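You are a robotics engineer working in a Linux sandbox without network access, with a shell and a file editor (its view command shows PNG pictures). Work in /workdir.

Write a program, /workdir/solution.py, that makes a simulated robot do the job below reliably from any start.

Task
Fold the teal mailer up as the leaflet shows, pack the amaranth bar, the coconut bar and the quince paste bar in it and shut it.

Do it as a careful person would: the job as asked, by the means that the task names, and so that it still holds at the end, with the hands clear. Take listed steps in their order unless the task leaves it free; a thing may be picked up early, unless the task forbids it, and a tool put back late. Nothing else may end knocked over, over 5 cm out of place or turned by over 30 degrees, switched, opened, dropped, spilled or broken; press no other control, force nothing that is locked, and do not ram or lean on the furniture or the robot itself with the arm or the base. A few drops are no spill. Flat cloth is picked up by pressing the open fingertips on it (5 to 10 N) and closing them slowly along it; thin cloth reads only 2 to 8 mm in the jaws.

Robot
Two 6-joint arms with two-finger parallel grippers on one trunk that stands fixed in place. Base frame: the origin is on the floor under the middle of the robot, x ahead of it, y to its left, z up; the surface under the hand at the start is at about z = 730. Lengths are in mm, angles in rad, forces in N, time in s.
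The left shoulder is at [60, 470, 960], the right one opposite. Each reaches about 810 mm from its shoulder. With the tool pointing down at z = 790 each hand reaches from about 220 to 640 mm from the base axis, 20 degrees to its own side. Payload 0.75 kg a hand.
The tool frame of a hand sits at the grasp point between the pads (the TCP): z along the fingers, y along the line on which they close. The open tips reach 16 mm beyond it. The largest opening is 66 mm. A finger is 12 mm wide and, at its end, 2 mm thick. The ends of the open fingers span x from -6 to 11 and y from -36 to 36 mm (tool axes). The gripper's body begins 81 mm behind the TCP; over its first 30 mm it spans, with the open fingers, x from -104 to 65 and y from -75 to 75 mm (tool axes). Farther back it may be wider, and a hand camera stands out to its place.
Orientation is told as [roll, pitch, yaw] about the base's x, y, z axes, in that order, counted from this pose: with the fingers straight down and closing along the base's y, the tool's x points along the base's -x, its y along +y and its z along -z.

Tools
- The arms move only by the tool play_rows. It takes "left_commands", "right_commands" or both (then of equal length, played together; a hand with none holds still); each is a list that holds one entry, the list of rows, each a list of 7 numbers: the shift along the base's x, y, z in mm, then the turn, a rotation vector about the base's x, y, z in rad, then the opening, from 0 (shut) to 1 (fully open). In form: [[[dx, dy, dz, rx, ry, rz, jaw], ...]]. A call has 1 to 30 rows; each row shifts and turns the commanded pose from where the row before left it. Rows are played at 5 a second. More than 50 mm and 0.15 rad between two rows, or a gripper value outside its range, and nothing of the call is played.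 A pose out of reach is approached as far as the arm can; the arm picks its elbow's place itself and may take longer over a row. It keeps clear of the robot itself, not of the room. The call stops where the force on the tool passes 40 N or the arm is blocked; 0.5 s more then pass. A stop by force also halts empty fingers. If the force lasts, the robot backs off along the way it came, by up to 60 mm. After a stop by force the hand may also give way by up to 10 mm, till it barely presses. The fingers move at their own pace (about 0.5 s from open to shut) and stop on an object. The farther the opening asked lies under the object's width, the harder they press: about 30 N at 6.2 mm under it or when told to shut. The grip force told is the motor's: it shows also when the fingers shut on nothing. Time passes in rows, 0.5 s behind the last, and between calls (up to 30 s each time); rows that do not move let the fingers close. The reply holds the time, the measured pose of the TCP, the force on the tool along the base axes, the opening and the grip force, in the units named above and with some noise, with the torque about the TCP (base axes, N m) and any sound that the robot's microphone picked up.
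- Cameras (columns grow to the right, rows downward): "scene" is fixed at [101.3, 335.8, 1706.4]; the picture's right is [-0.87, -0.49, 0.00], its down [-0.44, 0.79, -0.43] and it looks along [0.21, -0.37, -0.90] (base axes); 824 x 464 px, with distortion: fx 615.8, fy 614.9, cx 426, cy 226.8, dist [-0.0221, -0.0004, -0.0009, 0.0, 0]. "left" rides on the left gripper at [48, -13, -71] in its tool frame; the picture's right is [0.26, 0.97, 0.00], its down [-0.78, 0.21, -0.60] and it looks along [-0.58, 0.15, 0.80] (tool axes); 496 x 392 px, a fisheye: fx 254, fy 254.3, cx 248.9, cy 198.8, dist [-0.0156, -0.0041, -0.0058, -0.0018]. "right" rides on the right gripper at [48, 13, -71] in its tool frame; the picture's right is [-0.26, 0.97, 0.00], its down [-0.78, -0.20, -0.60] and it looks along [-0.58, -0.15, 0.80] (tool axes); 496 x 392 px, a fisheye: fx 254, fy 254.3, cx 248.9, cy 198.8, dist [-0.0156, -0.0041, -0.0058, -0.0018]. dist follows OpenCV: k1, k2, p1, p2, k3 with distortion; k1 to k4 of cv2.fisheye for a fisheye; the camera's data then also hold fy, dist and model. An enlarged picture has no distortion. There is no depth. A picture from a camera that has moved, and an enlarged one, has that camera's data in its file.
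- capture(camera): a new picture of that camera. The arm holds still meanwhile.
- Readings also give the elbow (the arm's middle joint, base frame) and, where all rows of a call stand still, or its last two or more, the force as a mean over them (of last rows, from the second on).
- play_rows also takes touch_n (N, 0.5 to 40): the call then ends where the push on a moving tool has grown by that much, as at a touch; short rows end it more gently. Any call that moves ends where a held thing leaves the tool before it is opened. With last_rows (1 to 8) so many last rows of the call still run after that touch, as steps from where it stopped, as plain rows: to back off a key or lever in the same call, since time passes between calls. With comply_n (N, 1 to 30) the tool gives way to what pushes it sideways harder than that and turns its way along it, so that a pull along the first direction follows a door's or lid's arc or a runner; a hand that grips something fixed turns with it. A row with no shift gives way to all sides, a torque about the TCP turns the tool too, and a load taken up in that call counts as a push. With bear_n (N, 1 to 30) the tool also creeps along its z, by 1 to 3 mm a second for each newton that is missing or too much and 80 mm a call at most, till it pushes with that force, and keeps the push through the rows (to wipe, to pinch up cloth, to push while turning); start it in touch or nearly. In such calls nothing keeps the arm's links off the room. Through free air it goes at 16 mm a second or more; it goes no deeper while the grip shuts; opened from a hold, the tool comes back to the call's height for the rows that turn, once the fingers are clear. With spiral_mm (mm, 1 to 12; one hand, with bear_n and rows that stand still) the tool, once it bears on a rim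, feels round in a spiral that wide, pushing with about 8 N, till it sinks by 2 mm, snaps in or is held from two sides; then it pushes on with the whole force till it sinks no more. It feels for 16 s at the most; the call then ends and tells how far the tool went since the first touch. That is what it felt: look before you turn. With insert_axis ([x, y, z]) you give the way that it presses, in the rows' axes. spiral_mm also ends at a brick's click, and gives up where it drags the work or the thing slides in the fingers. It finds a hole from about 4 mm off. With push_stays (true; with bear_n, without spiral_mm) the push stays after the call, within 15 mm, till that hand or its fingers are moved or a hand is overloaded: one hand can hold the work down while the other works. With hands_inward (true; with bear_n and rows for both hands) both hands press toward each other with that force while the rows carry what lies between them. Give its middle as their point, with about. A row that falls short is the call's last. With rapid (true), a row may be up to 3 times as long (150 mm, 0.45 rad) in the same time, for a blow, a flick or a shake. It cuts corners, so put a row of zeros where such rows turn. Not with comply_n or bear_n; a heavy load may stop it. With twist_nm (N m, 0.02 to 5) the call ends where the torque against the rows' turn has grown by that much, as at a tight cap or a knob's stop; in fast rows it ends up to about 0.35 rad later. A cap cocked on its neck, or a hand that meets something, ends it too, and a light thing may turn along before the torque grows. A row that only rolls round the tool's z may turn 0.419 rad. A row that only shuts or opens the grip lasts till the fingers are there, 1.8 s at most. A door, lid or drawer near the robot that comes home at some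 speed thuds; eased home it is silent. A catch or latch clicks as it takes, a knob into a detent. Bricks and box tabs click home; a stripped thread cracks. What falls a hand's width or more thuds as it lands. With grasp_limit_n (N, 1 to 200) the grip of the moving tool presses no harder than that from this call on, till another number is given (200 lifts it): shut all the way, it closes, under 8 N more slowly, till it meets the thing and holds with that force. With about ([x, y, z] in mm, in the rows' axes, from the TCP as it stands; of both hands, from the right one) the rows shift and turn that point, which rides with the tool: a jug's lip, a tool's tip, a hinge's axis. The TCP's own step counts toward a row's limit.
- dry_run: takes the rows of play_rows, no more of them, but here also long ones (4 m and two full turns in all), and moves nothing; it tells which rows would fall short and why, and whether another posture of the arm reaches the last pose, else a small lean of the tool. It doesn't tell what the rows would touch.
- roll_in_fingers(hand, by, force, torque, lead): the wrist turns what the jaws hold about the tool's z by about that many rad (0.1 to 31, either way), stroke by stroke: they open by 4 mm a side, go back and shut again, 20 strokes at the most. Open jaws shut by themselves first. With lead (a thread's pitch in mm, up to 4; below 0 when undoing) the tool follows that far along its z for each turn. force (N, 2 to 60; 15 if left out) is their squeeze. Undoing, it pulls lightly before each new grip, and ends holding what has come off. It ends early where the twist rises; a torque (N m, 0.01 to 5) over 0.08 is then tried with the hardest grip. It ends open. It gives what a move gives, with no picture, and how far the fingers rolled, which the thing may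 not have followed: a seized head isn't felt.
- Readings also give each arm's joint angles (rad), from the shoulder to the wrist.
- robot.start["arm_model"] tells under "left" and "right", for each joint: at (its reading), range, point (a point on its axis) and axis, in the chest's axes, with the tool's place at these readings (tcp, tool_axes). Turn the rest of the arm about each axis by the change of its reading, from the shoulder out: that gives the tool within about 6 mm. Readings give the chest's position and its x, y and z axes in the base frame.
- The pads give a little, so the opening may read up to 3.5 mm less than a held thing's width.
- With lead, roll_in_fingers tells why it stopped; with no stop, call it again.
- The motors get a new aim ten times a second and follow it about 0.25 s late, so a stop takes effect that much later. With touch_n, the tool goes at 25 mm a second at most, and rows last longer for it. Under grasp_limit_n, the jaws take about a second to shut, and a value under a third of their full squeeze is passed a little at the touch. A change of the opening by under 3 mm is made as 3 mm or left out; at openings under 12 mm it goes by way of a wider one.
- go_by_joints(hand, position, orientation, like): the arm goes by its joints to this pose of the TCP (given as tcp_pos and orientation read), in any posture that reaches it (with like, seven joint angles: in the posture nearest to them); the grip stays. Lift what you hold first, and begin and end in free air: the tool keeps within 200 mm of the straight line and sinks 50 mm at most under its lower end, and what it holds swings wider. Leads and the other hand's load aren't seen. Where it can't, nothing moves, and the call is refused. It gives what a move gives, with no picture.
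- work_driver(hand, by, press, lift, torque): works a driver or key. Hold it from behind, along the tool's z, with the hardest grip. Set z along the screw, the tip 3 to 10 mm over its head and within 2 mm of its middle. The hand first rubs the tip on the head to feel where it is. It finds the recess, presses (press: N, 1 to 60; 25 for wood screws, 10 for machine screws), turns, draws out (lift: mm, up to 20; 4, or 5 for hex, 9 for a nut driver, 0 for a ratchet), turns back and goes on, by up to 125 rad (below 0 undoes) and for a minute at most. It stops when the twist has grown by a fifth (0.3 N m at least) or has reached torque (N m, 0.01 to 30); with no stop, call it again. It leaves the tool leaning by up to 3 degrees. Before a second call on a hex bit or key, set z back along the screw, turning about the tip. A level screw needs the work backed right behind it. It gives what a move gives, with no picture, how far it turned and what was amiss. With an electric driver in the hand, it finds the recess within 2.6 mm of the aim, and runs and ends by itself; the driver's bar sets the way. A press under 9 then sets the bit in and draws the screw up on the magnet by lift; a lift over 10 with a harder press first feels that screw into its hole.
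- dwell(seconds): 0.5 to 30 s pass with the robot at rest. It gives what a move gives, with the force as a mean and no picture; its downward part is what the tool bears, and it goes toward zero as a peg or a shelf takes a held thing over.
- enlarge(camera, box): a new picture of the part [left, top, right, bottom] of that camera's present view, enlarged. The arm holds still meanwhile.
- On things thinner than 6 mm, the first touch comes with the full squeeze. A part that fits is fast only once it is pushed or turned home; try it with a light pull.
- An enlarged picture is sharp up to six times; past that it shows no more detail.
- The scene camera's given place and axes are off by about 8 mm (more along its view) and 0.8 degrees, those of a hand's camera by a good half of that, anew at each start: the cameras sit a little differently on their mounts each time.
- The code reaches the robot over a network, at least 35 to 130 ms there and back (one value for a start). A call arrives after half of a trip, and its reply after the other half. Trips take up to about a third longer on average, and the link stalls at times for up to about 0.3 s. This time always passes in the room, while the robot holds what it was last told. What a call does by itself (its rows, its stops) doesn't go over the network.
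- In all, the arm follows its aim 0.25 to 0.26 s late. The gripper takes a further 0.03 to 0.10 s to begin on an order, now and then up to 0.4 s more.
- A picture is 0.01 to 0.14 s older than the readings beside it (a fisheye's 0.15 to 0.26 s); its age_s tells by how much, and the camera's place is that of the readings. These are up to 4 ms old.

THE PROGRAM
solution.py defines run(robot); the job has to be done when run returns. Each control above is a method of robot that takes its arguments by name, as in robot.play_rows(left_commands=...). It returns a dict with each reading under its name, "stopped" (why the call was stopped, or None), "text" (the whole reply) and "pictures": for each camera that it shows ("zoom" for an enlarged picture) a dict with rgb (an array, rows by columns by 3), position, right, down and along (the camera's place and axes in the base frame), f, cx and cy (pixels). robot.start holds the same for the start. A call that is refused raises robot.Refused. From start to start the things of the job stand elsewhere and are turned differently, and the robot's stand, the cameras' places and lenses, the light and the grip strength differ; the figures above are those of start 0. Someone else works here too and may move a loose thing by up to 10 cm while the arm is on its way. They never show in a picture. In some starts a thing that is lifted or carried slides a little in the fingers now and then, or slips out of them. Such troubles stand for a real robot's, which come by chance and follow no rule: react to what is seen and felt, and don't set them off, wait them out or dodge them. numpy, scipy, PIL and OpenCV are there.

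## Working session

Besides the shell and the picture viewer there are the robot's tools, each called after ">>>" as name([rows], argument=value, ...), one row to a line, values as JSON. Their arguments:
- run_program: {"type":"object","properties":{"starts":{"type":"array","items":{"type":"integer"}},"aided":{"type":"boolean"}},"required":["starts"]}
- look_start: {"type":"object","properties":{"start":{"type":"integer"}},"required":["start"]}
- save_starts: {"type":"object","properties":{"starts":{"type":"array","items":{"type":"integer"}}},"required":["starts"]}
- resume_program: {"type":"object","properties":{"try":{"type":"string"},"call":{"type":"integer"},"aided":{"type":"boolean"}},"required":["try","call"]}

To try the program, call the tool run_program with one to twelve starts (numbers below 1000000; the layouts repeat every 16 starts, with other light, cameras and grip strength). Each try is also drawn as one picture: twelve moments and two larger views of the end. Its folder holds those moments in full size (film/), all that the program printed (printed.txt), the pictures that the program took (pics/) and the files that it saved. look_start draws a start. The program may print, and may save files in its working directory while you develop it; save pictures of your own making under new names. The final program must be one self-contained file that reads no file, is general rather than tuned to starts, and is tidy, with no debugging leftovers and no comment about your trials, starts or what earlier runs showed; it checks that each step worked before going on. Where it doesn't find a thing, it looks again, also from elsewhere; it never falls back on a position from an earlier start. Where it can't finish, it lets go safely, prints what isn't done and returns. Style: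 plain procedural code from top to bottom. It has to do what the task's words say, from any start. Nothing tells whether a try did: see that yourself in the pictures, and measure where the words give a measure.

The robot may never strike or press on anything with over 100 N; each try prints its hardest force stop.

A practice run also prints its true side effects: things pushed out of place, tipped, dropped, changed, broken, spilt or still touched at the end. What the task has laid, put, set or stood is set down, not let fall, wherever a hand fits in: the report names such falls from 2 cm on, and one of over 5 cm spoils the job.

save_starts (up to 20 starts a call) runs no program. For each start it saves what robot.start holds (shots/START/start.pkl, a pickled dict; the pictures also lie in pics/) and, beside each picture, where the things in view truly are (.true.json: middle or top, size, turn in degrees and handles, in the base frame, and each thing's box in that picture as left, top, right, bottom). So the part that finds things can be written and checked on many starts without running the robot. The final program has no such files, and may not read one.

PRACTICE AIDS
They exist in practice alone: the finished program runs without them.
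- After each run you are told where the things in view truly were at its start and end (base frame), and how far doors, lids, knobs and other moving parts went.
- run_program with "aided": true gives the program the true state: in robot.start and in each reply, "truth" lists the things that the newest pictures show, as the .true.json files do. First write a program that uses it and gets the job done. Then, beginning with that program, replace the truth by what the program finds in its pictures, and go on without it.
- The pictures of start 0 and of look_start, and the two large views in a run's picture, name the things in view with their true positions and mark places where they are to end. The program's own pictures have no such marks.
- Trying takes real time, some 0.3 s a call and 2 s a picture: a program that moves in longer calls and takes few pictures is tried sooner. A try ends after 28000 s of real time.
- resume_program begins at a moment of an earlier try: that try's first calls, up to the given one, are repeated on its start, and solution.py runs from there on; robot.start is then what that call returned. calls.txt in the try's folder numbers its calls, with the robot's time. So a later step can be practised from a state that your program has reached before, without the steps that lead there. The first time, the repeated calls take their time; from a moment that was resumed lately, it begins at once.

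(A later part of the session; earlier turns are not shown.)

>>> run_program(starts=[48,49,50,54,56,57,58,60,62,63], aided=true)

```text
start 48: the program ran to its end; ended at 322 s after 187 calls; force stops 1, the hardest at 44 N; side effects: none; picture: runs/066_start48/film.png
truly, at the start (base frame, mm): teal mailer middle [243.0, -29.0, 731.0], turned -93.0 degrees; amaranth bar middle [468.0, 235.0, 738.0], turned 36.0 degrees; teal mailer inside top [247.0, -29.0, 733.0], turned -93.0 degrees; coconut bar middle [345.0, 233.0, 738.0], turned -76.0 degrees; quince paste bar middle [437.0, 145.0, 738.0], turned -8.0 degrees; teal mailer back wall middle [324.0, -34.0, 731.0], turned to -0.0 degrees (shut 90.0, open 0.0); teal mailer right back ear middle [317.0, -136.0, 731.0], turned to 0.0 degrees (shut 90.0, open 0.0); teal mailer lid middle [404.0, -38.0, 731.0], turned to -0.0 degrees (shut 90.0, open 0.0); teal mailer right outer wall middle [237.0, -142.0, 731.0], turned to -0.0 degrees (shut 90.0, open 0.0); teal mailer left back ear middle [328.0, 69.0, 731.0], turned to 0.0 degrees (shut 90.0, open 0.0); teal mailer front wall middle [163.0, -25.0, 731.0], turned to -0.0 degrees (shut 90.0, open 0.0); teal mailer left outer wall middle [249.0, 84.0, 731.0], turned to -0.0 degrees (shut 90.0, open 0.0); teal mailer right lid wing middle [399.0, -131.0, 731.0], turned to 0.0 degrees (shut 90.0, open 0.0); teal mailer right wall top middle [235.0, -175.0, 731.0], turned to -0.0 degrees (shut 90.0, open 0.0); teal mailer left lid wing middle [409.0, 55.0, 731.0], turned to 0.0 degrees (shut 90.0, open 0.0); teal mailer right front ear middle [158.0, -127.0, 731.0], turned to -0.0 degrees (shut 90.0, open 0.0)
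truly, at the end (base frame, mm): teal mailer middle [278.0, -77.0, 732.0], turned -106.0 degrees; amaranth bar middle [468.0, 235.0, 738.0], turned 36.0 degrees; teal mailer inside top [282.0, -78.0, 733.0], turned -106.0 degrees; coconut bar middle [289.0, 237.0, 738.0], turned -81.0 degrees; quince paste bar middle [614.0, 252.0, 738.0], turned 0.0 degrees; teal mailer right lid wing middle [331.0, -190.0, 836.0], turned to 0.1 degrees (shut 90.0, open 0.0); folded t-shirt middle [333.0, -385.0, 761.0], turned -89.0 degrees; teal mailer tuck flap middle [355.0, -99.0, 899.0], turned to 69.7 degrees (shut 90.0, open 0.0); folded t-shirt middle [325.0, -393.0, 740.0], turned -91.0 degrees; teal mailer right back ear middle [306.0, -191.0, 759.0], turned to -0.8 degrees (shut 90.0, open 0.0); teal mailer lid middle [357.0, -100.0, 836.0], turned to -7.2 degrees (shut 90.0, open 0.0); teal mailer right inner wall middle [229.0, -248.0, 732.0], turned to 0.0 degrees (shut 90.0, open 0.0); teal mailer right wall top middle [238.0, -217.0, 732.0], turned to -0.0 degrees (shut 90.0, open 0.0); teal mailer right outer wall middle [247.0, -185.0, 732.0], turned to 0.0 degrees (shut 90.0, open 0.0); teal mailer left inner wall middle [328.0, 94.0, 732.0], turned to 0.1 degrees (shut 90.0, open 0.0); teal mailer back wall middle [334.0, -93.0, 760.0], turned to 76.8 degrees (shut 90.0, open 0.0)
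truly, parts that move: teal mailer back wall turns from 90 (shut) to 0 (open) degrees: -0 at the start, -0 to 77.4 on the way, 76.8 at the end; teal mailer right back ear turns from 90 (shut) to 0 (open) degrees: 0 at the start, -0.8 to 0.1 on the way, -0.8 at the end; teal mailer lid turns from 90 (shut) to 0 (open) degrees: -0 at the start, -25.4 to 13 on the way, -7.2 at the end; teal mailer right outer wall turns from 90 (shut) to 0 (open) degrees: -0 at the start, -0 to 0.1 on the way, 0 at the end; teal mailer left back ear turns from 90 (shut) to 0 (open) degrees: 0 at the start, -15 to 0.1 on the way, -1.9 at the end; teal mailer front wall turns from 90 (shut) to 0 (open) degrees: -0 at the start, -0 to 139.8 on the way, 83.1 at the end; teal mailer left outer wall turns from 90 (shut) to 0 (open) degrees: -0 at the start, -0 to -0 on the way, -0 at the end; teal mailer right lid wing turns from 90 (shut) to 0 (open) degrees: 0 at the start, 0 to 0.1 on the way, 0.1 at the end
make room on the table: the coconut bar is not in the fingers
raise the back: a move was cut short (stopped in row 30 (right hand): the force on the tool passed its limit at 44 N (the readings are from after the stop); the commanded pose is now the measured one)
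raise the back: the mailer lies where the hands can not slide it
raise the back: the mailer lies where the hands can not slide it
raise the back: the mailer lies where the hands can not slide it

start 49: the program ran to its end; ended at 403 s after 241 calls; force stops 1, the hardest at 48 N; side effects: none; picture: runs/066_start49/film.png
truly, at the start (base frame, mm): teal mailer middle [412.0, -172.0, 731.0], turned -144.0 degrees; amaranth bar middle [414.0, 88.0, 738.0], turned -7.0 degrees; teal mailer inside top [414.0, -175.0, 733.0], turned -144.0 degrees; coconut bar middle [298.0, 120.0, 738.0], turned 11.0 degrees; quince paste bar middle [559.0, 105.0, 738.0], turned -37.0 degrees; teal mailer right outer wall middle [320.0, -238.0, 731.0], turned to -0.0 degrees (shut 90.0, open 0.0); teal mailer right back ear middle [376.0, -296.0, 731.0], turned to 0.0 degrees (shut 90.0, open 0.0); teal mailer back wall middle [459.0, -238.0, 731.0], turned to -0.0 degrees (shut 90.0, open 0.0); teal mailer right wall top middle [294.0, -257.0, 731.0], turned to -0.0 degrees (shut 90.0, open 0.0); teal mailer right front ear middle [282.0, -167.0, 731.0], turned to -0.0 degrees (shut 90.0, open 0.0); teal mailer right inner wall middle [268.0, -276.0, 731.0], turned to -0.0 degrees (shut 90.0, open 0.0); teal mailer front wall middle [365.0, -106.0, 731.0], turned to 0.0 degrees (shut 90.0, open 0.0); teal mailer right lid wing middle [430.0, -357.0, 731.0], turned to 0.0 degrees (shut 90.0, open 0.0); teal mailer lid middle [506.0, -302.0, 731.0], turned to -0.0 degrees (shut 90.0, open 0.0); teal mailer left back ear middle [542.0, -176.0, 731.0], turned to 0.0 degrees (shut 90.0, open 0.0); teal mailer left outer wall middle [504.0, -106.0, 731.0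], turned to -0.0 degrees (shut 90.0, open 0.0)
truly, at the end (base frame, mm): teal mailer middle [279.0, -70.0, 732.0], turned -113.0 degrees; amaranth bar middle [490.0, 148.0, 746.0], turned 0.0 degrees; teal mailer inside top [283.0, -72.0, 733.0], turned -113.0 degrees; coconut bar middle [484.0, 147.0, 761.0], turned 1.0 degrees; quince paste bar middle [563.0, 103.0, 738.0], turned -38.0 degrees; teal mailer right lid wing middle [318.0, -188.0, 836.0], turned to 0.1 degrees (shut 90.0, open 0.0); teal mailer tuck flap middle [353.0, -102.0, 901.0], turned to 65.7 degrees (shut 90.0, open 0.0); teal mailer lid middle [355.0, -102.0, 836.0], turned to -6.1 degrees (shut 90.0, open 0.0); teal mailer right back ear middle [293.0, -187.0, 759.0], turned to -0.7 degrees (shut 90.0, open 0.0); folded t-shirt middle [383.0, -485.0, 761.0], turned -89.0 degrees; folded t-shirt middle [375.0, -493.0, 740.0], turned -91.0 degrees; teal mailer right inner wall middle [209.0, -233.0, 732.0], turned to 0.1 degrees (shut 90.0, open 0.0); teal mailer left inner wall middle [349.0, 94.0, 732.0], turned to 0.1 degrees (shut 90.0, open 0.0); teal mailer right wall top middle [222.0, -204.0, 732.0], turned to -0.1 degrees (shut 90.0, open 0.0); teal mailer right outer wall middle [235.0, -174.0, 732.0], turned to 0.0 degrees (shut 90.0, open 0.0); teal mailer left lid wing middle [392.0, -17.0, 836.0], turned to 0.1 degrees (shut 90.0, open 0.0)
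truly, parts that move: teal mailer right outer wall turns from 90 (shut) to 0 (open) degrees: -0 at the start, -0 to 0.2 on the way, 0 at the end; teal mailer right back ear turns from 90 (shut) to 0 (open) degrees: 0 at the start, -0.7 to 0.1 on the way, -0.7 at the end; teal mailer back wall turns from 90 (shut) to 0 (open) degrees: -0 at the start, -0 to 76.2 on the way, 76.2 at the end; teal mailer right wall top turns from 90 (shut) to 0 (open) degrees: -0 at the start, -0.1 to -0 on the way, -0.1 at the end; teal mailer right front ear turns from 90 (shut) to 0 (open) degrees: -0 at the start, -9.5 to -0 on the way, -0.5 at the end; teal mailer right inner wall turns from 90 (shut) to 0 (open) degrees: -0 at the start, -0 to 0.1 on the way, 0.1 at the end; teal mailer front wall turns from 90 (shut) to 0 (open) degrees: 0 at the start, 0 to 139.4 on the way, 82.7 at the end; teal mailer right lid wing turns from 90 (shut) to 0 (open) degrees: 0 at the start, 0 to 0.1 on the way, 0.1 at the end
raise the back: a move was cut short (stopped in row 30 (right hand): the force on the tool passed its limit at 48 N (the readings are from after the stop); the commanded pose is now the measured one)
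raise the back: the mailer lies where the hands can not slide it
raise the back: the mailer lies where the hands can not slide it
raise the back: the mailer lies where the hands can not slide it

start 50: the program ran to its end; ended at 379 s after 215 calls; force stops 1, the hardest at 45 N; side effects: none; picture: runs/066_start50/film.png
truly, at the start (base frame, mm): teal mailer middle [337.0, -115.0, 731.0], turned -56.0 degrees; amaranth bar middle [429.0, 137.0, 738.0], turned 8.0 degrees; teal mailer inside top [340.0, -113.0, 733.0], turned -56.0 degrees; coconut bar middle [301.0, 150.0, 738.0], turned 9.0 degrees; quince paste bar middle [605.0, 141.0, 738.0], turned -95.0 degrees; teal mailer front wall middle [270.0, -160.0, 731.0], turned to 0.0 degrees (shut 90.0, open 0.0); teal mailer right front ear middle [328.0, -244.0, 731.0], turned to -0.0 degrees (shut 90.0, open 0.0); teal mailer right outer wall middle [400.0, -209.0, 731.0], turned to -0.0 degrees (shut 90.0, open 0.0); teal mailer back wall middle [404.0, -70.0, 731.0], turned to -0.0 degrees (shut 90.0, open 0.0); teal mailer left lid wing middle [418.0, 52.0, 731.0], turned to 0.0 degrees (shut 90.0, open 0.0); teal mailer left front ear middle [213.0, -74.0, 731.0], turned to -0.0 degrees (shut 90.0, open 0.0); teal mailer right wall top middle [418.0, -236.0, 731.0], turned to -0.0 degrees (shut 90.0, open 0.0); teal mailer left outer wall middle [274.0, -21.0, 731.0], turned to -0.0 degrees (shut 90.0, open 0.0); teal mailer right back ear middle [460.0, -156.0, 731.0], turned to 0.0 degrees (shut 90.0, open 0.0); teal mailer left back ear middle [346.0, 14.0, 731.0], turned to 0.0 degrees (shut 90.0, open 0.0); teal mailer right inner wall middle [436.0, -263.0, 731.0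], turned to -0.0 degrees (shut 90.0, open 0.0)
truly, at the end (base frame, mm): teal mailer middle [277.0, -78.0, 732.0], turned -113.0 degrees; amaranth bar middle [538.0, 181.0, 738.0], turned -90.0 degrees; teal mailer inside top [280.0, -80.0, 733.0], turned -113.0 degrees; coconut bar middle [317.0, 213.0, 738.0], turned 0.0 degrees; quince paste bar middle [605.0, 141.0, 738.0], turned -95.0 degrees; teal mailer right lid wing middle [317.0, -197.0, 836.0], turned to 0.1 degrees (shut 90.0, open 0.0); teal mailer tuck flap middle [351.0, -110.0, 899.0], turned to 70.1 degrees (shut 90.0, open 0.0); folded t-shirt middle [383.0, -435.0, 761.0], turned -89.0 degrees; teal mailer lid middle [353.0, -111.0, 836.0], turned to -7.1 degrees (shut 90.0, open 0.0); teal mailer right back ear middle [291.0, -195.0, 759.0], turned to -0.8 degrees (shut 90.0, open 0.0); folded t-shirt middle [375.0, -443.0, 740.0], turned -91.0 degrees; teal mailer right inner wall middle [207.0, -242.0, 732.0], turned to 0.1 degrees (shut 90.0, open 0.0); teal mailer left inner wall middle [346.0, 86.0, 732.0], turned to 0.0 degrees (shut 90.0, open 0.0); teal mailer right wall top middle [220.0, -213.0, 732.0], turned to -0.1 degrees (shut 90.0, open 0.0); teal mailer right outer wall middle [233.0, -182.0, 732.0], turned to 0.0 degrees (shut 90.0, open 0.0); teal mailer back wall middle [331.0, -101.0, 760.0], turned to 76.2 degrees (shut 90.0, open 0.0)
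truly, parts that move: teal mailer front wall turns from 90 (shut) to 0 (open) degrees: 0 at the start, 0 to 138.8 on the way, 82.3 at the end; teal mailer right front ear turns from 90 (shut) to 0 (open) degrees: -0 at the start, -8.3 to -0 on the way, -0.6 at the end; teal mailer right outer wall turns from 90 (shut) to 0 (open) degrees: -0 at the start, -0 to -0 on the way, 0 at the end; teal mailer back wall turns from 90 (shut) to 0 (open) degrees: -0 at the start, -0 to 76.3 on the way, 76.2 at the end; teal mailer left lid wing turns from 90 (shut) to 0 (open) degrees: 0 at the start, 0 to 0.1 on the way, 0.1 at the end; teal mailer left front ear turns from 90 (shut) to 0 (open) degrees: -0 at the start, -8.3 to -0 on the way, -0.6 at the end; teal mailer right wall top turns from 90 (shut) to 0 (open) degrees: -0 at the start, -0.1 to -0 on the way, -0.1 at the end; teal mailer left outer wall turns from 90 (shut) to 0 (open) degrees: -0 at the start, -0 to -0 on the way, -0 at the end
raise the back: a move was cut short (stopped in row 30 (right hand): the force on the tool passed its limit at 45 N (the readings are from after the stop); the commanded pose is now the measured one)
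raise the back: the mailer lies where the hands can not slide it
raise the back: the mailer lies where the hands can not slide it
raise the back: the mailer lies where the hands can not slide it

start 54: the program ran to its end; ended at 333 s after 192 calls; force stops 1, the hardest at 47 N; side effects: none; picture: runs/066_start54/film.png
truly, at the start (base frame, mm): teal mailer middle [335.0, -59.0, 731.0], turned -71.0 degrees; amaranth bar middle [461.0, 186.0, 738.0], turned 88.0 degrees; teal mailer inside top [339.0, -57.0, 733.0], turned -71.0 degrees; coconut bar middle [308.0, 216.0, 738.0], turned -100.0 degrees; quince paste bar middle [589.0, 168.0, 738.0], turned 136.0 degrees; teal mailer back wall middle [412.0, -32.0, 731.0], turned to -0.0 degrees (shut 90.0, open 0.0); teal mailer front wall middle [259.0, -85.0, 731.0], turned to 0.0 degrees (shut 90.0, open 0.0); teal mailer left outer wall middle [299.0, 48.0, 731.0], turned to -0.0 degrees (shut 90.0, open 0.0); teal mailer right outer wall middle [372.0, -166.0, 731.0], turned to -0.0 degrees (shut 90.0, open 0.0); teal mailer left back ear middle [377.0, 64.0, 731.0], turned to 0.0 degrees (shut 90.0, open 0.0); teal mailer right back ear middle [444.0, -130.0, 731.0], turned to 0.0 degrees (shut 90.0, open 0.0); teal mailer left front ear middle [227.0, 12.0, 731.0], turned to -0.0 degrees (shut 90.0, open 0.0); teal mailer right front ear middle [294.0, -181.0, 731.0], turned to -0.0 degrees (shut 90.0, open 0.0); teal mailer left wall top middle [288.0, 79.0, 731.0], turned to -0.0 degrees (shut 90.0, open 0.0); teal mailer lid middle [487.0, -6.0, 731.0], turned to -0.0 degrees (shut 90.0, open 0.0); teal mailer right wall top middle [383.0, -197.0, 731.0], turned to -0.0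 degrees (shut 90.0, open 0.0)
truly, at the end (base frame, mm): teal mailer middle [275.0, -77.0, 732.0], turned -110.0 degrees; amaranth bar middle [461.0, 186.0, 738.0], turned 88.0 degrees; teal mailer inside top [278.0, -78.0, 733.0], turned -110.0 degrees; coconut bar middle [560.0, 256.0, 738.0], turned 0.0 degrees; quince paste bar middle [589.0, 168.0, 738.0], turned 136.0 degrees; teal mailer right lid wing middle [321.0, -193.0, 836.0], turned to 0.1 degrees (shut 90.0, open 0.0); teal mailer tuck flap middle [350.0, -104.0, 899.0], turned to 69.8 degrees (shut 90.0, open 0.0); folded t-shirt middle [383.0, -385.0, 761.0], turned -89.0 degrees; folded t-shirt middle [375.0, -393.0, 740.0], turned -91.0 degrees; teal mailer lid middle [353.0, -105.0, 836.0], turned to -5.8 degrees (shut 90.0, open 0.0); teal mailer right back ear middle [295.0, -193.0, 759.0], turned to -0.8 degrees (shut 90.0, open 0.0); teal mailer right inner wall middle [214.0, -244.0, 732.0], turned to 0.1 degrees (shut 90.0, open 0.0); teal mailer right wall top middle [225.0, -214.0, 732.0], turned to -0.1 degrees (shut 90.0, open 0.0); teal mailer left inner wall middle [335.0, 90.0, 732.0], turned to 0.1 degrees (shut 90.0, open 0.0); teal mailer right outer wall middle [236.0, -183.0, 732.0], turned to 0.0 degrees (shut 90.0, open 0.0); teal mailer back wall middle [330.0, -97.0, 760.0], turned to 75.8 degrees (shut 90.0, open 0.0)
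truly, parts that move: teal mailer back wall turns from 90 (shut) to 0 (open) degrees: -0 at the start, -0 to 75.8 on the way, 75.8 at the end; teal mailer front wall turns from 90 (shut) to 0 (open) degrees: 0 at the start, 0 to 138.3 on the way, 82.2 at the end; teal mailer left outer wall turns from 90 (shut) to 0 (open) degrees: -0 at the start, -0 to -0 on the way, -0 at the end; teal mailer right outer wall turns from 90 (shut) to 0 (open) degrees: -0 at the start, -0 to 0.1 on the way, 0 at the end; teal mailer left back ear turns from 90 (shut) to 0 (open) degrees: 0 at the start, -11.7 to 0 on the way, -0.8 at the end; teal mailer right back ear turns from 90 (shut) to 0 (open) degrees: 0 at the start, -0.8 to 0.1 on the way, -0.8 at the end; teal mailer left front ear turns from 90 (shut) to 0 (open) degrees: -0 at the start, -7.2 to -0 on the way, -0.7 at the end; teal mailer right front ear turns from 90 (shut) to 0 (open) degrees: -0 at the start, -7.2 to -0 on the way, -0.7 at the end
raise the back: a move was cut short (stopped in row 30 (right hand): the force on the tool passed its limit at 47 N (the readings are from after the stop); the commanded pose is now the measured one)
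raise the back: the mailer lies where the hands can not slide it
raise the back: the mailer lies where the hands can not slide it
raise the back: the mailer lies where the hands can not slide it

start 56: the program ran to its end; ended at 112 s after 56 calls; force stops 0; side effects: none; picture: runs/066_start56/film.png
truly, at the start (base frame, mm): teal mailer middle [353.0, -95.0, 731.0], turned -106.0 degrees; amaranth bar middle [435.0, 161.0, 738.0], turned -10.0 degrees; teal mailer inside top [357.0, -96.0, 733.0], turned -106.0 degrees; coconut bar middle [302.0, 189.0, 738.0], turned 3.0 degrees; quince paste bar middle [572.0, 83.0, 738.0], turned -107.0 degrees; teal mailer front wall middle [276.0, -74.0, 731.0], turned to 0.0 degrees (shut 90.0, open 0.0); teal mailer back wall middle [432.0, -117.0, 731.0], turned to -0.0 degrees (shut 90.0, open 0.0); teal mailer right outer wall middle [323.0, -204.0, 731.0], turned to -0.0 degrees (shut 90.0, open 0.0); teal mailer right front ear middle [249.0, -173.0, 731.0], turned to -0.0 degrees (shut 90.0, open 0.0); teal mailer left outer wall middle [384.0, 14.0, 731.0], turned to -0.0 degrees (shut 90.0, open 0.0); teal mailer left front ear middle [304.0, 25.0, 731.0], turned to -0.0 degrees (shut 90.0, open 0.0); teal mailer right back ear middle [402.0, -215.0, 731.0], turned to 0.0 degrees (shut 90.0, open 0.0); teal mailer right wall top middle [314.0, -236.0, 731.0], turned to -0.0 degrees (shut 90.0, open 0.0); teal mailer left back ear middle [458.0, -18.0, 731.0], turned to 0.0 degrees (shut 90.0, open 0.0); teal mailer left inner wall middle [401.0, 76.0, 731.0], turned to -0.0 degrees (shut 90.0, open 0.0); teal mailer left wall top middle [393.0, 45.0, 731.0], turned to -0.0 degrees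 (shut 90.0, open 0.0)
truly, at the end (base frame, mm): teal mailer middle [353.0, -95.0, 731.0], turned -106.0 degrees; amaranth bar middle [435.0, 161.0, 738.0], turned -10.0 degrees; teal mailer inside top [357.0, -96.0, 733.0], turned -106.0 degrees; coconut bar middle [302.0, 189.0, 738.0], turned 3.0 degrees; quince paste bar middle [572.0, 83.0, 738.0], turned -107.0 degrees; folded t-shirt middle [383.0, -435.0, 761.0], turned -89.0 degrees; teal mailer right inner wall middle [306.0, -267.0, 731.0], turned to -0.0 degrees (shut 90.0, open 0.0); teal mailer right wall top middle [314.0, -236.0, 731.0], turned to -0.0 degrees (shut 90.0, open 0.0); folded t-shirt middle [375.0, -443.0, 740.0], turned -91.0 degrees; teal mailer right back ear middle [402.0, -215.0, 731.0], turned to 0.0 degrees (shut 90.0, open 0.0); teal mailer right outer wall middle [323.0, -204.0, 731.0], turned to -0.0 degrees (shut 90.0, open 0.0); teal mailer right lid wing middle [483.0, -229.0, 731.0], turned to 0.0 degrees (shut 90.0, open 0.0); teal mailer right front ear middle [249.0, -173.0, 731.0], turned to -0.0 degrees (shut 90.0, open 0.0); teal mailer left inner wall middle [401.0, 76.0, 731.0], turned to -0.0 degrees (shut 90.0, open 0.0); teal mailer back wall middle [432.0, -117.0, 731.0], turned to -0.0 degrees (shut 90.0, open 0.0); teal mailer left wall top middle [393.0, 45.0, 731.0], turned to -0.0 degrees (shut 90.0, open 0.0)
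truly, parts that move: teal mailer front wall turns from 90 (shut) to 0 (open) degrees: 0 at the start, 0 to 0 on the way, 0 at the end; teal mailer back wall turns from 90 (shut) to 0 (open) degrees: -0 at the start, -0 to -0 on the way, -0 at the end; teal mailer right outer wall turns from 90 (shut) to 0 (open) degrees: -0 at the start, -0 to -0 on the way, -0 at the end; teal mailer right front ear turns from 90 (shut) to 0 (open) degrees: -0 at the start, -0 to -0 on the way, -0 at the end; teal mailer left outer wall turns from 90 (shut) to 0 (open) degrees: -0 at the start, -0 to -0 on the way, -0 at the end; teal mailer left front ear turns from 90 (shut) to 0 (open) degrees: -0 at the start, -0 to -0 on the way, -0 at the end; teal mailer right back ear turns from 90 (shut) to 0 (open) degrees: 0 at the start, 0 to 0 on the way, 0 at the end; teal mailer right wall top turns from 90 (shut) to 0 (open) degrees: -0 at the start, -0 to -0 on the way, -0 at the end
make room on the table: there is no handy place for the quince paste bar
make room on the table: there is no handy place for the quince paste bar
make room on the table: there is no handy place for the quince paste bar
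make room on the table: there is no handy place for the quince paste bar

start 57: the program ran to its end; ended at 1153 s after 623 calls; force stops 0; side effects: none; picture: runs/066_start57/film.png
truly, at the start (base frame, mm): teal mailer middle [394.0, -193.0, 731.0], turned -84.0 degrees; amaranth bar middle [535.0, 47.0, 738.0], turned 80.0 degrees; teal mailer inside top [398.0, -193.0, 733.0], turned -84.0 degrees; coconut bar middle [418.0, 49.0, 738.0], turned -9.0 degrees; quince paste bar middle [642.0, 87.0, 738.0], turned 117.0 degrees; teal mailer left inner wall middle [375.0, -16.0, 731.0], turned to -0.0 degrees (shut 90.0, open 0.0); teal mailer left wall top middle [378.0, -48.0, 731.0], turned to -0.0 degrees (shut 90.0, open 0.0); teal mailer right outer wall middle [406.0, -306.0, 731.0], turned to -0.0 degrees (shut 90.0, open 0.0); teal mailer left outer wall middle [382.0, -81.0, 731.0], turned to -0.0 degrees (shut 90.0, open 0.0); teal mailer right back ear middle [484.0, -287.0, 731.0], turned to 0.0 degrees (shut 90.0, open 0.0); teal mailer right wall top middle [409.0, -338.0, 731.0], turned to -0.0 degrees (shut 90.0, open 0.0); teal mailer left front ear middle [304.0, -100.0, 731.0], turned to -0.0 degrees (shut 90.0, open 0.0); teal mailer right inner wall middle [413.0, -370.0, 731.0], turned to -0.0 degrees (shut 90.0, open 0.0); teal mailer right front ear middle [325.0, -304.0, 731.0], turned to -0.0 degrees (shut 90.0, open 0.0); teal mailer back wall middle [474.0, -185.0, 731.0], turned to -0.0 degrees (shut 90.0, open 0.0); teal mailer left back ear middle [462.0, -83.0, 731.0], turned to 0.0 degrees (shut 90.0, open 0.0)
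truly, at the end (base frame, mm): teal mailer middle [377.0, -36.0, 731.0], turned -90.0 degrees; amaranth bar middle [376.0, -36.0, 757.0], turned 91.0 degrees; teal mailer inside top [381.0, -36.0, 733.0], turned -90.0 degrees; coconut bar middle [374.0, -36.0, 741.0], turned -90.0 degrees; quince paste bar middle [606.0, 123.0, 738.0], turned 151.0 degrees; teal mailer right lid wing middle [454.0, -103.0, 839.0], turned to 100.7 degrees (shut 90.0, open 0.0); folded t-shirt middle [432.0, -472.0, 757.0], turned -88.0 degrees; teal mailer right wall top middle [378.0, -116.0, 791.0], turned to 82.9 degrees (shut 90.0, open 0.0); teal mailer left lid wing middle [453.0, 36.0, 840.0], turned to 93.3 degrees (shut 90.0, open 0.0); teal mailer left wall top middle [377.0, 44.0, 791.0], turned to 83.7 degrees (shut 90.0, open 0.0); teal mailer right outer wall middle [378.0, -119.0, 761.0], turned to 89.6 degrees (shut 90.0, open 0.0); teal mailer right front ear middle [349.0, -116.0, 760.0], turned to 89.4 degrees (shut 90.0, open 0.0); teal mailer right inner wall middle [378.0, -112.0, 763.0], turned to 96.4 degrees (shut 90.0, open 0.0); teal mailer left outer wall middle [377.0, 48.0, 761.0], turned to 89.5 degrees (shut 90.0, open 0.0); teal mailer left front ear middle [347.0, 44.0, 760.0], turned to 89.4 degrees (shut 90.0, open 0.0); teal mailer left inner wall middle [377.0, 41.0, 763.0], turned to 95.6 degrees (shut 90.0, open 0.0)
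truly, parts that move: teal mailer left inner wall turns from 90 (shut) to 0 (open) degrees: -0 at the start, -0 to 100.7 on the way, 95.6 at the end; teal mailer left wall top turns from 90 (shut) to 0 (open) degrees: -0 at the start, -0.1 to 94.5 on the way, 83.7 at the end; teal mailer right outer wall turns from 90 (shut) to 0 (open) degrees: -0 at the start, -0 to 90.5 on the way, 89.6 at the end; teal mailer left outer wall turns from 90 (shut) to 0 (open) degrees: -0 at the start, -0 to 90.5 on the way, 89.5 at the end; teal mailer right back ear turns from 90 (shut) to 0 (open) degrees: 0 at the start, -1.1 to 153 on the way, 89.4 at the end; teal mailer right wall top turns from 90 (shut) to 0 (open) degrees: -0 at the start, -0.7 to 98.4 on the way, 82.9 at the end; teal mailer left front ear turns from 90 (shut) to 0 (open) degrees: -0 at the start, -11.3 to 146.7 on the way, 89.4 at the end; teal mailer right inner wall turns from 90 (shut) to 0 (open) degrees: -0 at the start, -0 to 109 on the way, 96.4 at the end
pack the third bar: there is no handy place for the quince paste bar
pack the third bar: there is no handy place for the quince paste bar
pack the third bar: there is no handy place for the quince paste bar
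pack the third bar: a move was cut short (stopped in row 3 (left hand): the held thing left the tool; the commanded pose is now the measured one)

start 58: the program ran to its end; ended at 516 s after 299 calls; force stops 1, the hardest at 47 N; side effects: none; picture: runs/066_start58/film.png
truly, at the start (base frame, mm): teal mailer middle [424.0, -62.0, 731.0], turned 160.0 degrees; amaranth bar middle [550.0, 112.0, 738.0], turned -71.0 degrees; teal mailer inside top [423.0, -66.0, 733.0], turned 160.0 degrees; coconut bar middle [402.0, 129.0, 738.0], turned 141.0 degrees; quince paste bar middle [631.0, 82.0, 738.0], turned 107.0 degrees; teal mailer right front ear middle [356.0, 48.0, 731.0], turned to -0.0 degrees (shut 90.0, open 0.0); teal mailer right back ear middle [301.0, -102.0, 731.0], turned to 0.0 degrees (shut 90.0, open 0.0); teal mailer back wall middle [397.0, -139.0, 731.0], turned to -0.0 degrees (shut 90.0, open 0.0); teal mailer right outer wall middle [318.0, -23.0, 731.0], turned to -0.0 degrees (shut 90.0, open 0.0); teal mailer right lid wing middle [281.0, -181.0, 731.0], turned to 0.0 degrees (shut 90.0, open 0.0); teal mailer right wall top middle [288.0, -12.0, 731.0], turned to -0.0 degrees (shut 90.0, open 0.0); teal mailer front wall middle [452.0, 13.0, 731.0], turned to 0.0 degrees (shut 90.0, open 0.0); teal mailer lid middle [369.0, -213.0, 731.0], turned to -0.0 degrees (shut 90.0, open 0.0); teal mailer right inner wall middle [258.0, -1.0, 731.0], turned to -0.0 degrees (shut 90.0, open 0.0); teal mailer left back ear middle [493.0, -172.0, 731.0], turned to 0.0 degrees (shut 90.0, open 0.0); teal mailer tuck flap middle [343.0, -284.0, 731.0], turned to -0.0 degrees (shut 90.0, open 0.0)
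truly, at the end (base frame, mm): teal mailer middle [279.0, -73.0, 732.0], turned -115.0 degrees; amaranth bar middle [627.0, 83.0, 754.0], turned -74.0 degrees; teal mailer inside top [283.0, -74.0, 733.0], turned -115.0 degrees; coconut bar middle [559.0, 150.0, 738.0], turned -178.0 degrees; quince paste bar middle [631.0, 82.0, 738.0], turned 107.0 degrees; teal mailer right lid wing middle [316.0, -193.0, 836.0], turned to 0.1 degrees (shut 90.0, open 0.0); teal mailer tuck flap middle [353.0, -106.0, 899.0], turned to 70.1 degrees (shut 90.0, open 0.0); teal mailer lid middle [355.0, -108.0, 836.0], turned to -5.2 degrees (shut 90.0, open 0.0); teal mailer right back ear middle [290.0, -191.0, 759.0], turned to -1.0 degrees (shut 90.0, open 0.0); folded t-shirt middle [383.0, -485.0, 761.0], turned -89.0 degrees; folded t-shirt middle [375.0, -493.0, 740.0], turned -91.0 degrees; teal mailer right inner wall middle [205.0, -235.0, 732.0], turned to 0.0 degrees (shut 90.0, open 0.0); teal mailer left inner wall middle [353.0, 89.0, 732.0], turned to 0.0 degrees (shut 90.0, open 0.0); teal mailer right wall top middle [219.0, -205.0, 732.0], turned to -0.0 degrees (shut 90.0, open 0.0); teal mailer right outer wall middle [232.0, -176.0, 732.0], turned to 0.0 degrees (shut 90.0, open 0.0); teal mailer back wall middle [333.0, -97.0, 760.0], turned to 75.2 degrees (shut 90.0, open 0.0)
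truly, parts that move: teal mailer right front ear turns from 90 (shut) to 0 (open) degrees: -0 at the start, -8.5 to -0 on the way, -0.6 at the end; teal mailer right back ear turns from 90 (shut) to 0 (open) degrees: 0 at the start, -1 to 0.1 on the way, -1 at the end; teal mailer back wall turns from 90 (shut) to 0 (open) degrees: -0 at the start, -0 to 75.3 on the way, 75.2 at the end; teal mailer right outer wall turns from 90 (shut) to 0 (open) degrees: -0 at the start, -0 to 0.2 on the way, 0 at the end; teal mailer right lid wing turns from 90 (shut) to 0 (open) degrees: 0 at the start, 0 to 0.1 on the way, 0.1 at the end; teal mailer right wall top turns from 90 (shut) to 0 (open) degrees: -0 at the start, -0.1 to -0 on the way, -0 at the end; teal mailer front wall turns from 90 (shut) to 0 (open) degrees: 0 at the start, 0 to 138.9 on the way, 82.5 at the end; teal mailer lid turns from 90 (shut) to 0 (open) degrees: -0 at the start, -21.7 to 13.7 on the way, -5.2 at the end
raise the front: a move was cut short (out of reach)
raise the front: a move was cut short (out of reach)
raise the back: a move was cut short (stopped in row 30 (right hand): the force on the tool passed its limit at 47 N (the readings are from after the stop); the commanded pose is now the measured one)
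raise the back: the mailer lies where the hands can not slide it
raise the back: the mailer lies where the hands can not slide it
raise the back: the mailer lies where the hands can not slide it

start 60: the program ran to its end; ended at 82 s after 52 calls; force stops 0; side effects: gift ate broken; gift ate is still touched; picture: runs/066_start60/film.png
truly, at the start (base frame, mm): teal mailer middle [313.0, -87.0, 731.0], turned -76.0 degrees; amaranth bar middle [416.0, 150.0, 738.0], turned 25.0 degrees; teal mailer inside top [317.0, -86.0, 733.0], turned -76.0 degrees; coconut bar middle [271.0, 211.0, 738.0], turned -177.0 degrees; quince paste bar middle [523.0, 119.0, 738.0], turned -54.0 degrees; teal mailer right outer wall middle [341.0, -197.0, 731.0], turned to -0.0 degrees (shut 90.0, open 0.0); teal mailer right wall top middle [349.0, -229.0, 731.0], turned to -0.0 degrees (shut 90.0, open 0.0); teal mailer right back ear middle [415.0, -167.0, 731.0], turned to 0.0 degrees (shut 90.0, open 0.0); teal mailer right front ear middle [261.0, -206.0, 731.0], turned to -0.0 degrees (shut 90.0, open 0.0); teal mailer back wall middle [392.0, -67.0, 731.0], turned to -0.0 degrees (shut 90.0, open 0.0); teal mailer front wall middle [235.0, -107.0, 731.0], turned to 0.0 degrees (shut 90.0, open 0.0); teal mailer left inner wall middle [270.0, 85.0, 731.0], turned to -0.0 degrees (shut 90.0, open 0.0); teal mailer left back ear middle [365.0, 31.0, 731.0], turned to 0.0 degrees (shut 90.0, open 0.0); teal mailer left lid wing middle [446.0, 43.0, 731.0], turned to 0.0 degrees (shut 90.0, open 0.0); teal mailer right inner wall middle [357.0, -260.0, 731.0], turned to -0.0 degrees (shut 90.0, open 0.0); teal mailer left wall top middle [278.0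, 54.0, 731.0], turned to -0.0 degrees (shut 90.0, open 0.0)
truly, at the end (base frame, mm): teal mailer middle [313.0, -87.0, 731.0], turned -76.0 degrees; amaranth bar middle [416.0, 150.0, 738.0], turned 25.0 degrees; teal mailer inside top [317.0, -86.0, 733.0], turned -76.0 degrees; coconut bar middle [271.0, 211.0, 738.0], turned -177.0 degrees; quince paste bar middle [522.0, 120.0, 741.0], turned -55.0 degrees; teal mailer left lid wing middle [446.0, 43.0, 731.0], turned to 0.0 degrees (shut 90.0, open 0.0); teal mailer tuck flap middle [542.0, -30.0, 731.0], turned to -0.0 degrees (shut 90.0, open 0.0); teal mailer lid middle [469.0, -48.0, 731.0], turned to -0.0 degrees (shut 90.0, open 0.0); teal mailer left back ear middle [365.0, 31.0, 731.0], turned to 0.0 degrees (shut 90.0, open 0.0); mailer leaflet middle [703.0, -8.0, 863.0], turned -96.0 degrees; teal mailer back wall middle [392.0, -67.0, 731.0], turned to -0.0 degrees (shut 90.0, open 0.0); folded t-shirt middle [333.0, -385.0, 761.0], turned -89.0 degrees; teal mailer right inner wall middle [357.0, -260.0, 731.0], turned to -0.0 degrees (shut 90.0, open 0.0); folded t-shirt middle [325.0, -393.0, 740.0], turned -91.0 degrees; teal mailer left wall top middle [278.0, 54.0, 731.0], turned to -0.0 degrees (shut 90.0, open 0.0); teal mailer right lid wing middle [492.0, -139.0, 731.0], turned to 0.0 degrees (shut 90.0, open 0.0)
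truly, parts that move: teal mailer right outer wall turns from 90 (shut) to 0 (open) degrees: -0 at the start, -0 to -0 on the way, -0 at the end; teal mailer right wall top turns from 90 (shut) to 0 (open) degrees: -0 at the start, -0 to -0 on the way, -0 at the end; teal mailer right back ear turns from 90 (shut) to 0 (open) degrees: 0 at the start, 0 to 0 on the way, 0 at the end; teal mailer right front ear turns from 90 (shut) to 0 (open) degrees: -0 at the start, -0 to -0 on the way, -0 at the end; teal mailer back wall turns from 90 (shut) to 0 (open) degrees: -0 at the start, -0 to -0 on the way, -0 at the end; teal mailer front wall turns from 90 (shut) to 0 (open) degrees: 0 at the start, 0 to 0 on the way, 0 at the end; teal mailer left inner wall turns from 90 (shut) to 0 (open) degrees: -0 at the start, -0 to -0 on the way, -0 at the end; teal mailer left back ear turns from 90 (shut) to 0 (open) degrees: 0 at the start, 0 to 0 on the way, 0 at the end
make room on the table: a move was cut short (stopped in row 2 (left hand): the held thing left the tool; the commanded pose is now the measured one)
make room on the table: a move was cut short (stopped in row 3 (left hand): the held thing left the tool; the commanded pose is now the measured one)

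start 62: the program ran to its end; ended at 1257 s after 614 calls; force stops 0; side effects: none; picture: runs/066_start62/film.png
truly, at the start (base frame, mm): teal mailer middle [438.0, -93.0, 731.0], turned -130.0 degrees; amaranth bar middle [334.0, 78.0, 738.0], turned -100.0 degrees; teal mailer inside top [441.0, -96.0, 733.0], turned -130.0 degrees; coconut bar middle [259.0, 122.0, 738.0], turned 108.0 degrees; quince paste bar middle [597.0, 139.0, 738.0], turned 160.0 degrees; teal mailer right front ear middle [311.0, -120.0, 731.0], turned to -0.0 degrees (shut 90.0, open 0.0); teal mailer right wall top middle [344.0, -205.0, 731.0], turned to -0.0 degrees (shut 90.0, open 0.0); teal mailer right outer wall middle [365.0, -180.0, 731.0], turned to -0.0 degrees (shut 90.0, open 0.0); teal mailer right inner wall middle [323.0, -229.0, 731.0], turned to -0.0 degrees (shut 90.0, open 0.0); teal mailer right back ear middle [433.0, -223.0, 731.0], turned to 0.0 degrees (shut 90.0, open 0.0); teal mailer front wall middle [376.0, -41.0, 731.0], turned to 0.0 degrees (shut 90.0, open 0.0); teal mailer left front ear middle [443.0, 36.0, 731.0], turned to -0.0 degrees (shut 90.0, open 0.0); teal mailer back wall middle [500.0, -146.0, 731.0], turned to -0.0 degrees (shut 90.0, open 0.0); teal mailer right lid wing middle [500.0, -268.0, 731.0], turned to 0.0 degrees (shut 90.0, open 0.0); teal mailer left outer wall middle [511.0, -7.0, 731.0], turned to -0.0 degrees (shut 90.0, open 0.0); teal mailer left wall top middle [532.0, 18.0, 731.0], turned to -0.0 degrees (shut 90.0, open 0.0)
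truly, at the end (base frame, mm): teal mailer middle [371.0, -34.0, 731.0], turned -88.0 degrees; amaranth bar middle [366.0, -43.0, 741.0], turned -88.0 degrees; teal mailer inside top [375.0, -34.0, 733.0], turned -88.0 degrees; coconut bar middle [367.0, -37.0, 757.0], turned 94.0 degrees; quince paste bar middle [598.0, 142.0, 738.0], turned 160.0 degrees; teal mailer left lid wing middle [441.0, 40.0, 841.0], turned to 92.0 degrees (shut 90.0, open 0.0); teal mailer left wall top middle [368.0, 46.0, 791.0], turned to 83.9 degrees (shut 90.0, open 0.0); teal mailer tuck flap middle [481.0, -30.0, 883.0], turned to 74.6 degrees (shut 90.0, open 0.0); teal mailer left front ear middle [339.0, 44.0, 760.0], turned to 89.4 degrees (shut 90.0, open 0.0); teal mailer lid middle [459.0, -31.0, 826.0], turned to -44.5 degrees (shut 90.0, open 0.0); teal mailer left inner wall middle [368.0, 42.0, 763.0], turned to 95.4 degrees (shut 90.0, open 0.0); teal mailer left outer wall middle [368.0, 49.0, 761.0], turned to 89.5 degrees (shut 90.0, open 0.0); teal mailer front wall middle [319.0, -37.0, 761.0], turned to 89.2 degrees (shut 90.0, open 0.0); teal mailer right lid wing middle [447.0, -100.0, 841.0], turned to 97.9 degrees (shut 90.0, open 0.0); teal mailer left back ear middle [397.0, 47.0, 760.0], turned to 89.4 degrees (shut 90.0, open 0.0); teal mailer right wall top middle [375.0, -114.0, 791.0], turned to 82.1 degrees (shut 90.0, open 0.0)
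truly, parts that move: teal mailer right front ear turns from 90 (shut) to 0 (open) degrees: -0 at the start, -9.1 to 147 on the way, 89.4 at the end; teal mailer right wall top turns from 90 (shut) to 0 (open) degrees: -0 at the start, -0.9 to 98.4 on the way, 82.1 at the end; teal mailer right outer wall turns from 90 (shut) to 0 (open) degrees: -0 at the start, -0 to 90.5 on the way, 89.6 at the end; teal mailer right inner wall turns from 90 (shut) to 0 (open) degrees: -0 at the start, -0 to 108.8 on the way, 97.1 at the end; teal mailer right back ear turns from 90 (shut) to 0 (open) degrees: 0 at the start, -1.2 to 151.4 on the way, 89.4 at the end; teal mailer front wall turns from 90 (shut) to 0 (open) degrees: 0 at the start, 0 to 139.2 on the way, 89.2 at the end; teal mailer left front ear turns from 90 (shut) to 0 (open) degrees: -0 at the start, -9.1 to 145.6 on the way, 89.4 at the end; teal mailer back wall turns from 90 (shut) to 0 (open) degrees: -0 at the start, -0 to 89.8 on the way, 89.3 at the end
raise the front: a move was cut short (out of reach)
raise the front: a move was cut short (out of reach)
fold the left wing: the left wing does not stay folded
pack the second bar: the amaranth bar can not be seen
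pack the second bar: the amaranth bar can not be seen
pack the second bar: the amaranth bar can not be seen

start 63: the program ran to its end; ended at 536 s after 304 calls; force stops 2, the hardest at 47 N; side effects: none; picture: runs/066_start63/film.png
truly, at the start (base frame, mm): teal mailer middle [295.0, -45.0, 731.0], turned -120.0 degrees; amaranth bar middle [446.0, 204.0, 738.0], turned -85.0 degrees; teal mailer inside top [299.0, -47.0, 733.0], turned -120.0 degrees; coconut bar middle [249.0, 225.0, 738.0], turned -98.0 degrees; quince paste bar middle [563.0, 185.0, 738.0], turned 134.0 degrees; teal mailer back wall middle [366.0, -85.0, 731.0], turned to -0.0 degrees (shut 90.0, open 0.0); teal mailer left back ear middle [415.0, 5.0, 731.0], turned to 0.0 degrees (shut 90.0, open 0.0); teal mailer left outer wall middle [351.0, 54.0, 731.0], turned to -0.0 degrees (shut 90.0, open 0.0); teal mailer lid middle [435.0, -124.0, 731.0], turned to -0.0 degrees (shut 90.0, open 0.0); teal mailer right back ear middle [314.0, -173.0, 731.0], turned to 0.0 degrees (shut 90.0, open 0.0); teal mailer left lid wing middle [481.0, -43.0, 731.0], turned to 0.0 degrees (shut 90.0, open 0.0); teal mailer front wall middle [225.0, -5.0, 731.0], turned to 0.0 degrees (shut 90.0, open 0.0); teal mailer left wall top middle [368.0, 82.0, 731.0], turned to -0.0 degrees (shut 90.0, open 0.0); teal mailer right outer wall middle [239.0, -143.0, 731.0], turned to -0.0 degrees (shut 90.0, open 0.0); teal mailer right lid wing middle [389.0, -205.0, 731.0], turned to 0.0 degrees (shut 90.0, open 0.0); teal mailer left front ear middle [277.0, 84.0, 731.0], turned to -0.0 degrees (shut 90.0, open 0.0)
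truly, at the end (base frame, mm): teal mailer middle [363.0, -60.0, 774.0], turned -91.0 degrees; amaranth bar middle [446.0, 204.0, 738.0], turned -85.0 degrees; coconut bar middle [249.0, 225.0, 738.0], turned -98.0 degrees; quince paste bar middle [563.0, 185.0, 738.0], turned 134.0 degrees; teal mailer right front ear middle [348.0, -162.0, 838.0], turned to -1.0 degrees (shut 90.0, open 0.0); teal mailer right inner wall middle [360.0, -238.0, 774.0], turned to 0.1 degrees (shut 90.0, open 0.0); folded t-shirt middle [333.0, -385.0, 761.0], turned -89.0 degrees; teal mailer right wall top middle [361.0, -206.0, 774.0], turned to -0.0 degrees (shut 90.0, open 0.0); folded t-shirt middle [325.0, -393.0, 740.0], turned -91.0 degrees; teal mailer right outer wall middle [361.0, -173.0, 774.0], turned to 0.5 degrees (shut 90.0, open 0.0); teal mailer left inner wall middle [366.0, 118.0, 773.0], turned to -0.7 degrees (shut 90.0, open 0.0); teal mailer left front ear middle [353.0, 43.0, 838.0], turned to -0.6 degrees (shut 90.0, open 0.0); teal mailer left wall top middle [366.0, 86.0, 774.0], turned to -1.2 degrees (shut 90.0, open 0.0); teal mailer left outer wall middle [366.0, 53.0, 774.0], turned to -0.3 degrees (shut 90.0, open 0.0); teal mailer front wall middle [352.0, -60.0, 839.0], turned to 73.7 degrees (shut 90.0, open 0.0); teal mailer right back ear middle [419.0, -163.0, 734.0], turned to -0.9 degrees (shut 90.0, open 0.0)
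truly, parts that move: teal mailer back wall turns from 90 (shut) to 0 (open) degrees: -0 at the start, -0 to 136.2 on the way, 46.1 at the end; teal mailer left back ear turns from 90 (shut) to 0 (open) degrees: 0 at the start, -13.1 to 0.1 on the way, -0.9 at the end; teal mailer left outer wall turns from 90 (shut) to 0 (open) degrees: -0 at the start, -0.3 to -0 on the way, -0.3 at the end; teal mailer lid turns from 90 (shut) to 0 (open) degrees: -0 at the start, -24.3 to 13.1 on the way, -6.8 at the end; teal mailer right back ear turns from 90 (shut) to 0 (open) degrees: 0 at the start, -13.1 to 0.1 on the way, -0.9 at the end; teal mailer left lid wing turns from 90 (shut) to 0 (open) degrees: 0 at the start, 0 to 0.1 on the way, 0.1 at the end; teal mailer front wall turns from 90 (shut) to 0 (open) degrees: 0 at the start, 0 to 139 on the way, 73.7 at the end; teal mailer left wall top turns from 90 (shut) to 0 (open) degrees: -0 at the start, -1.2 to 0.6 on the way, -1.2 at the end
raise the back: a move was cut short (stopped in row 30 (right hand): the force on the tool passed its limit at 47 N (the readings are from after the stop); the commanded pose is now the measured one)
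raise the back: a move was cut short (stopped in row 23 (right hand): the force on the tool passed its limit at 47 N (the readings are from after the stop); the commanded pose is now the measured one)
raise the back: the mailer does not slide to the working place
raise the back: the mailer does not slide to the working place
```

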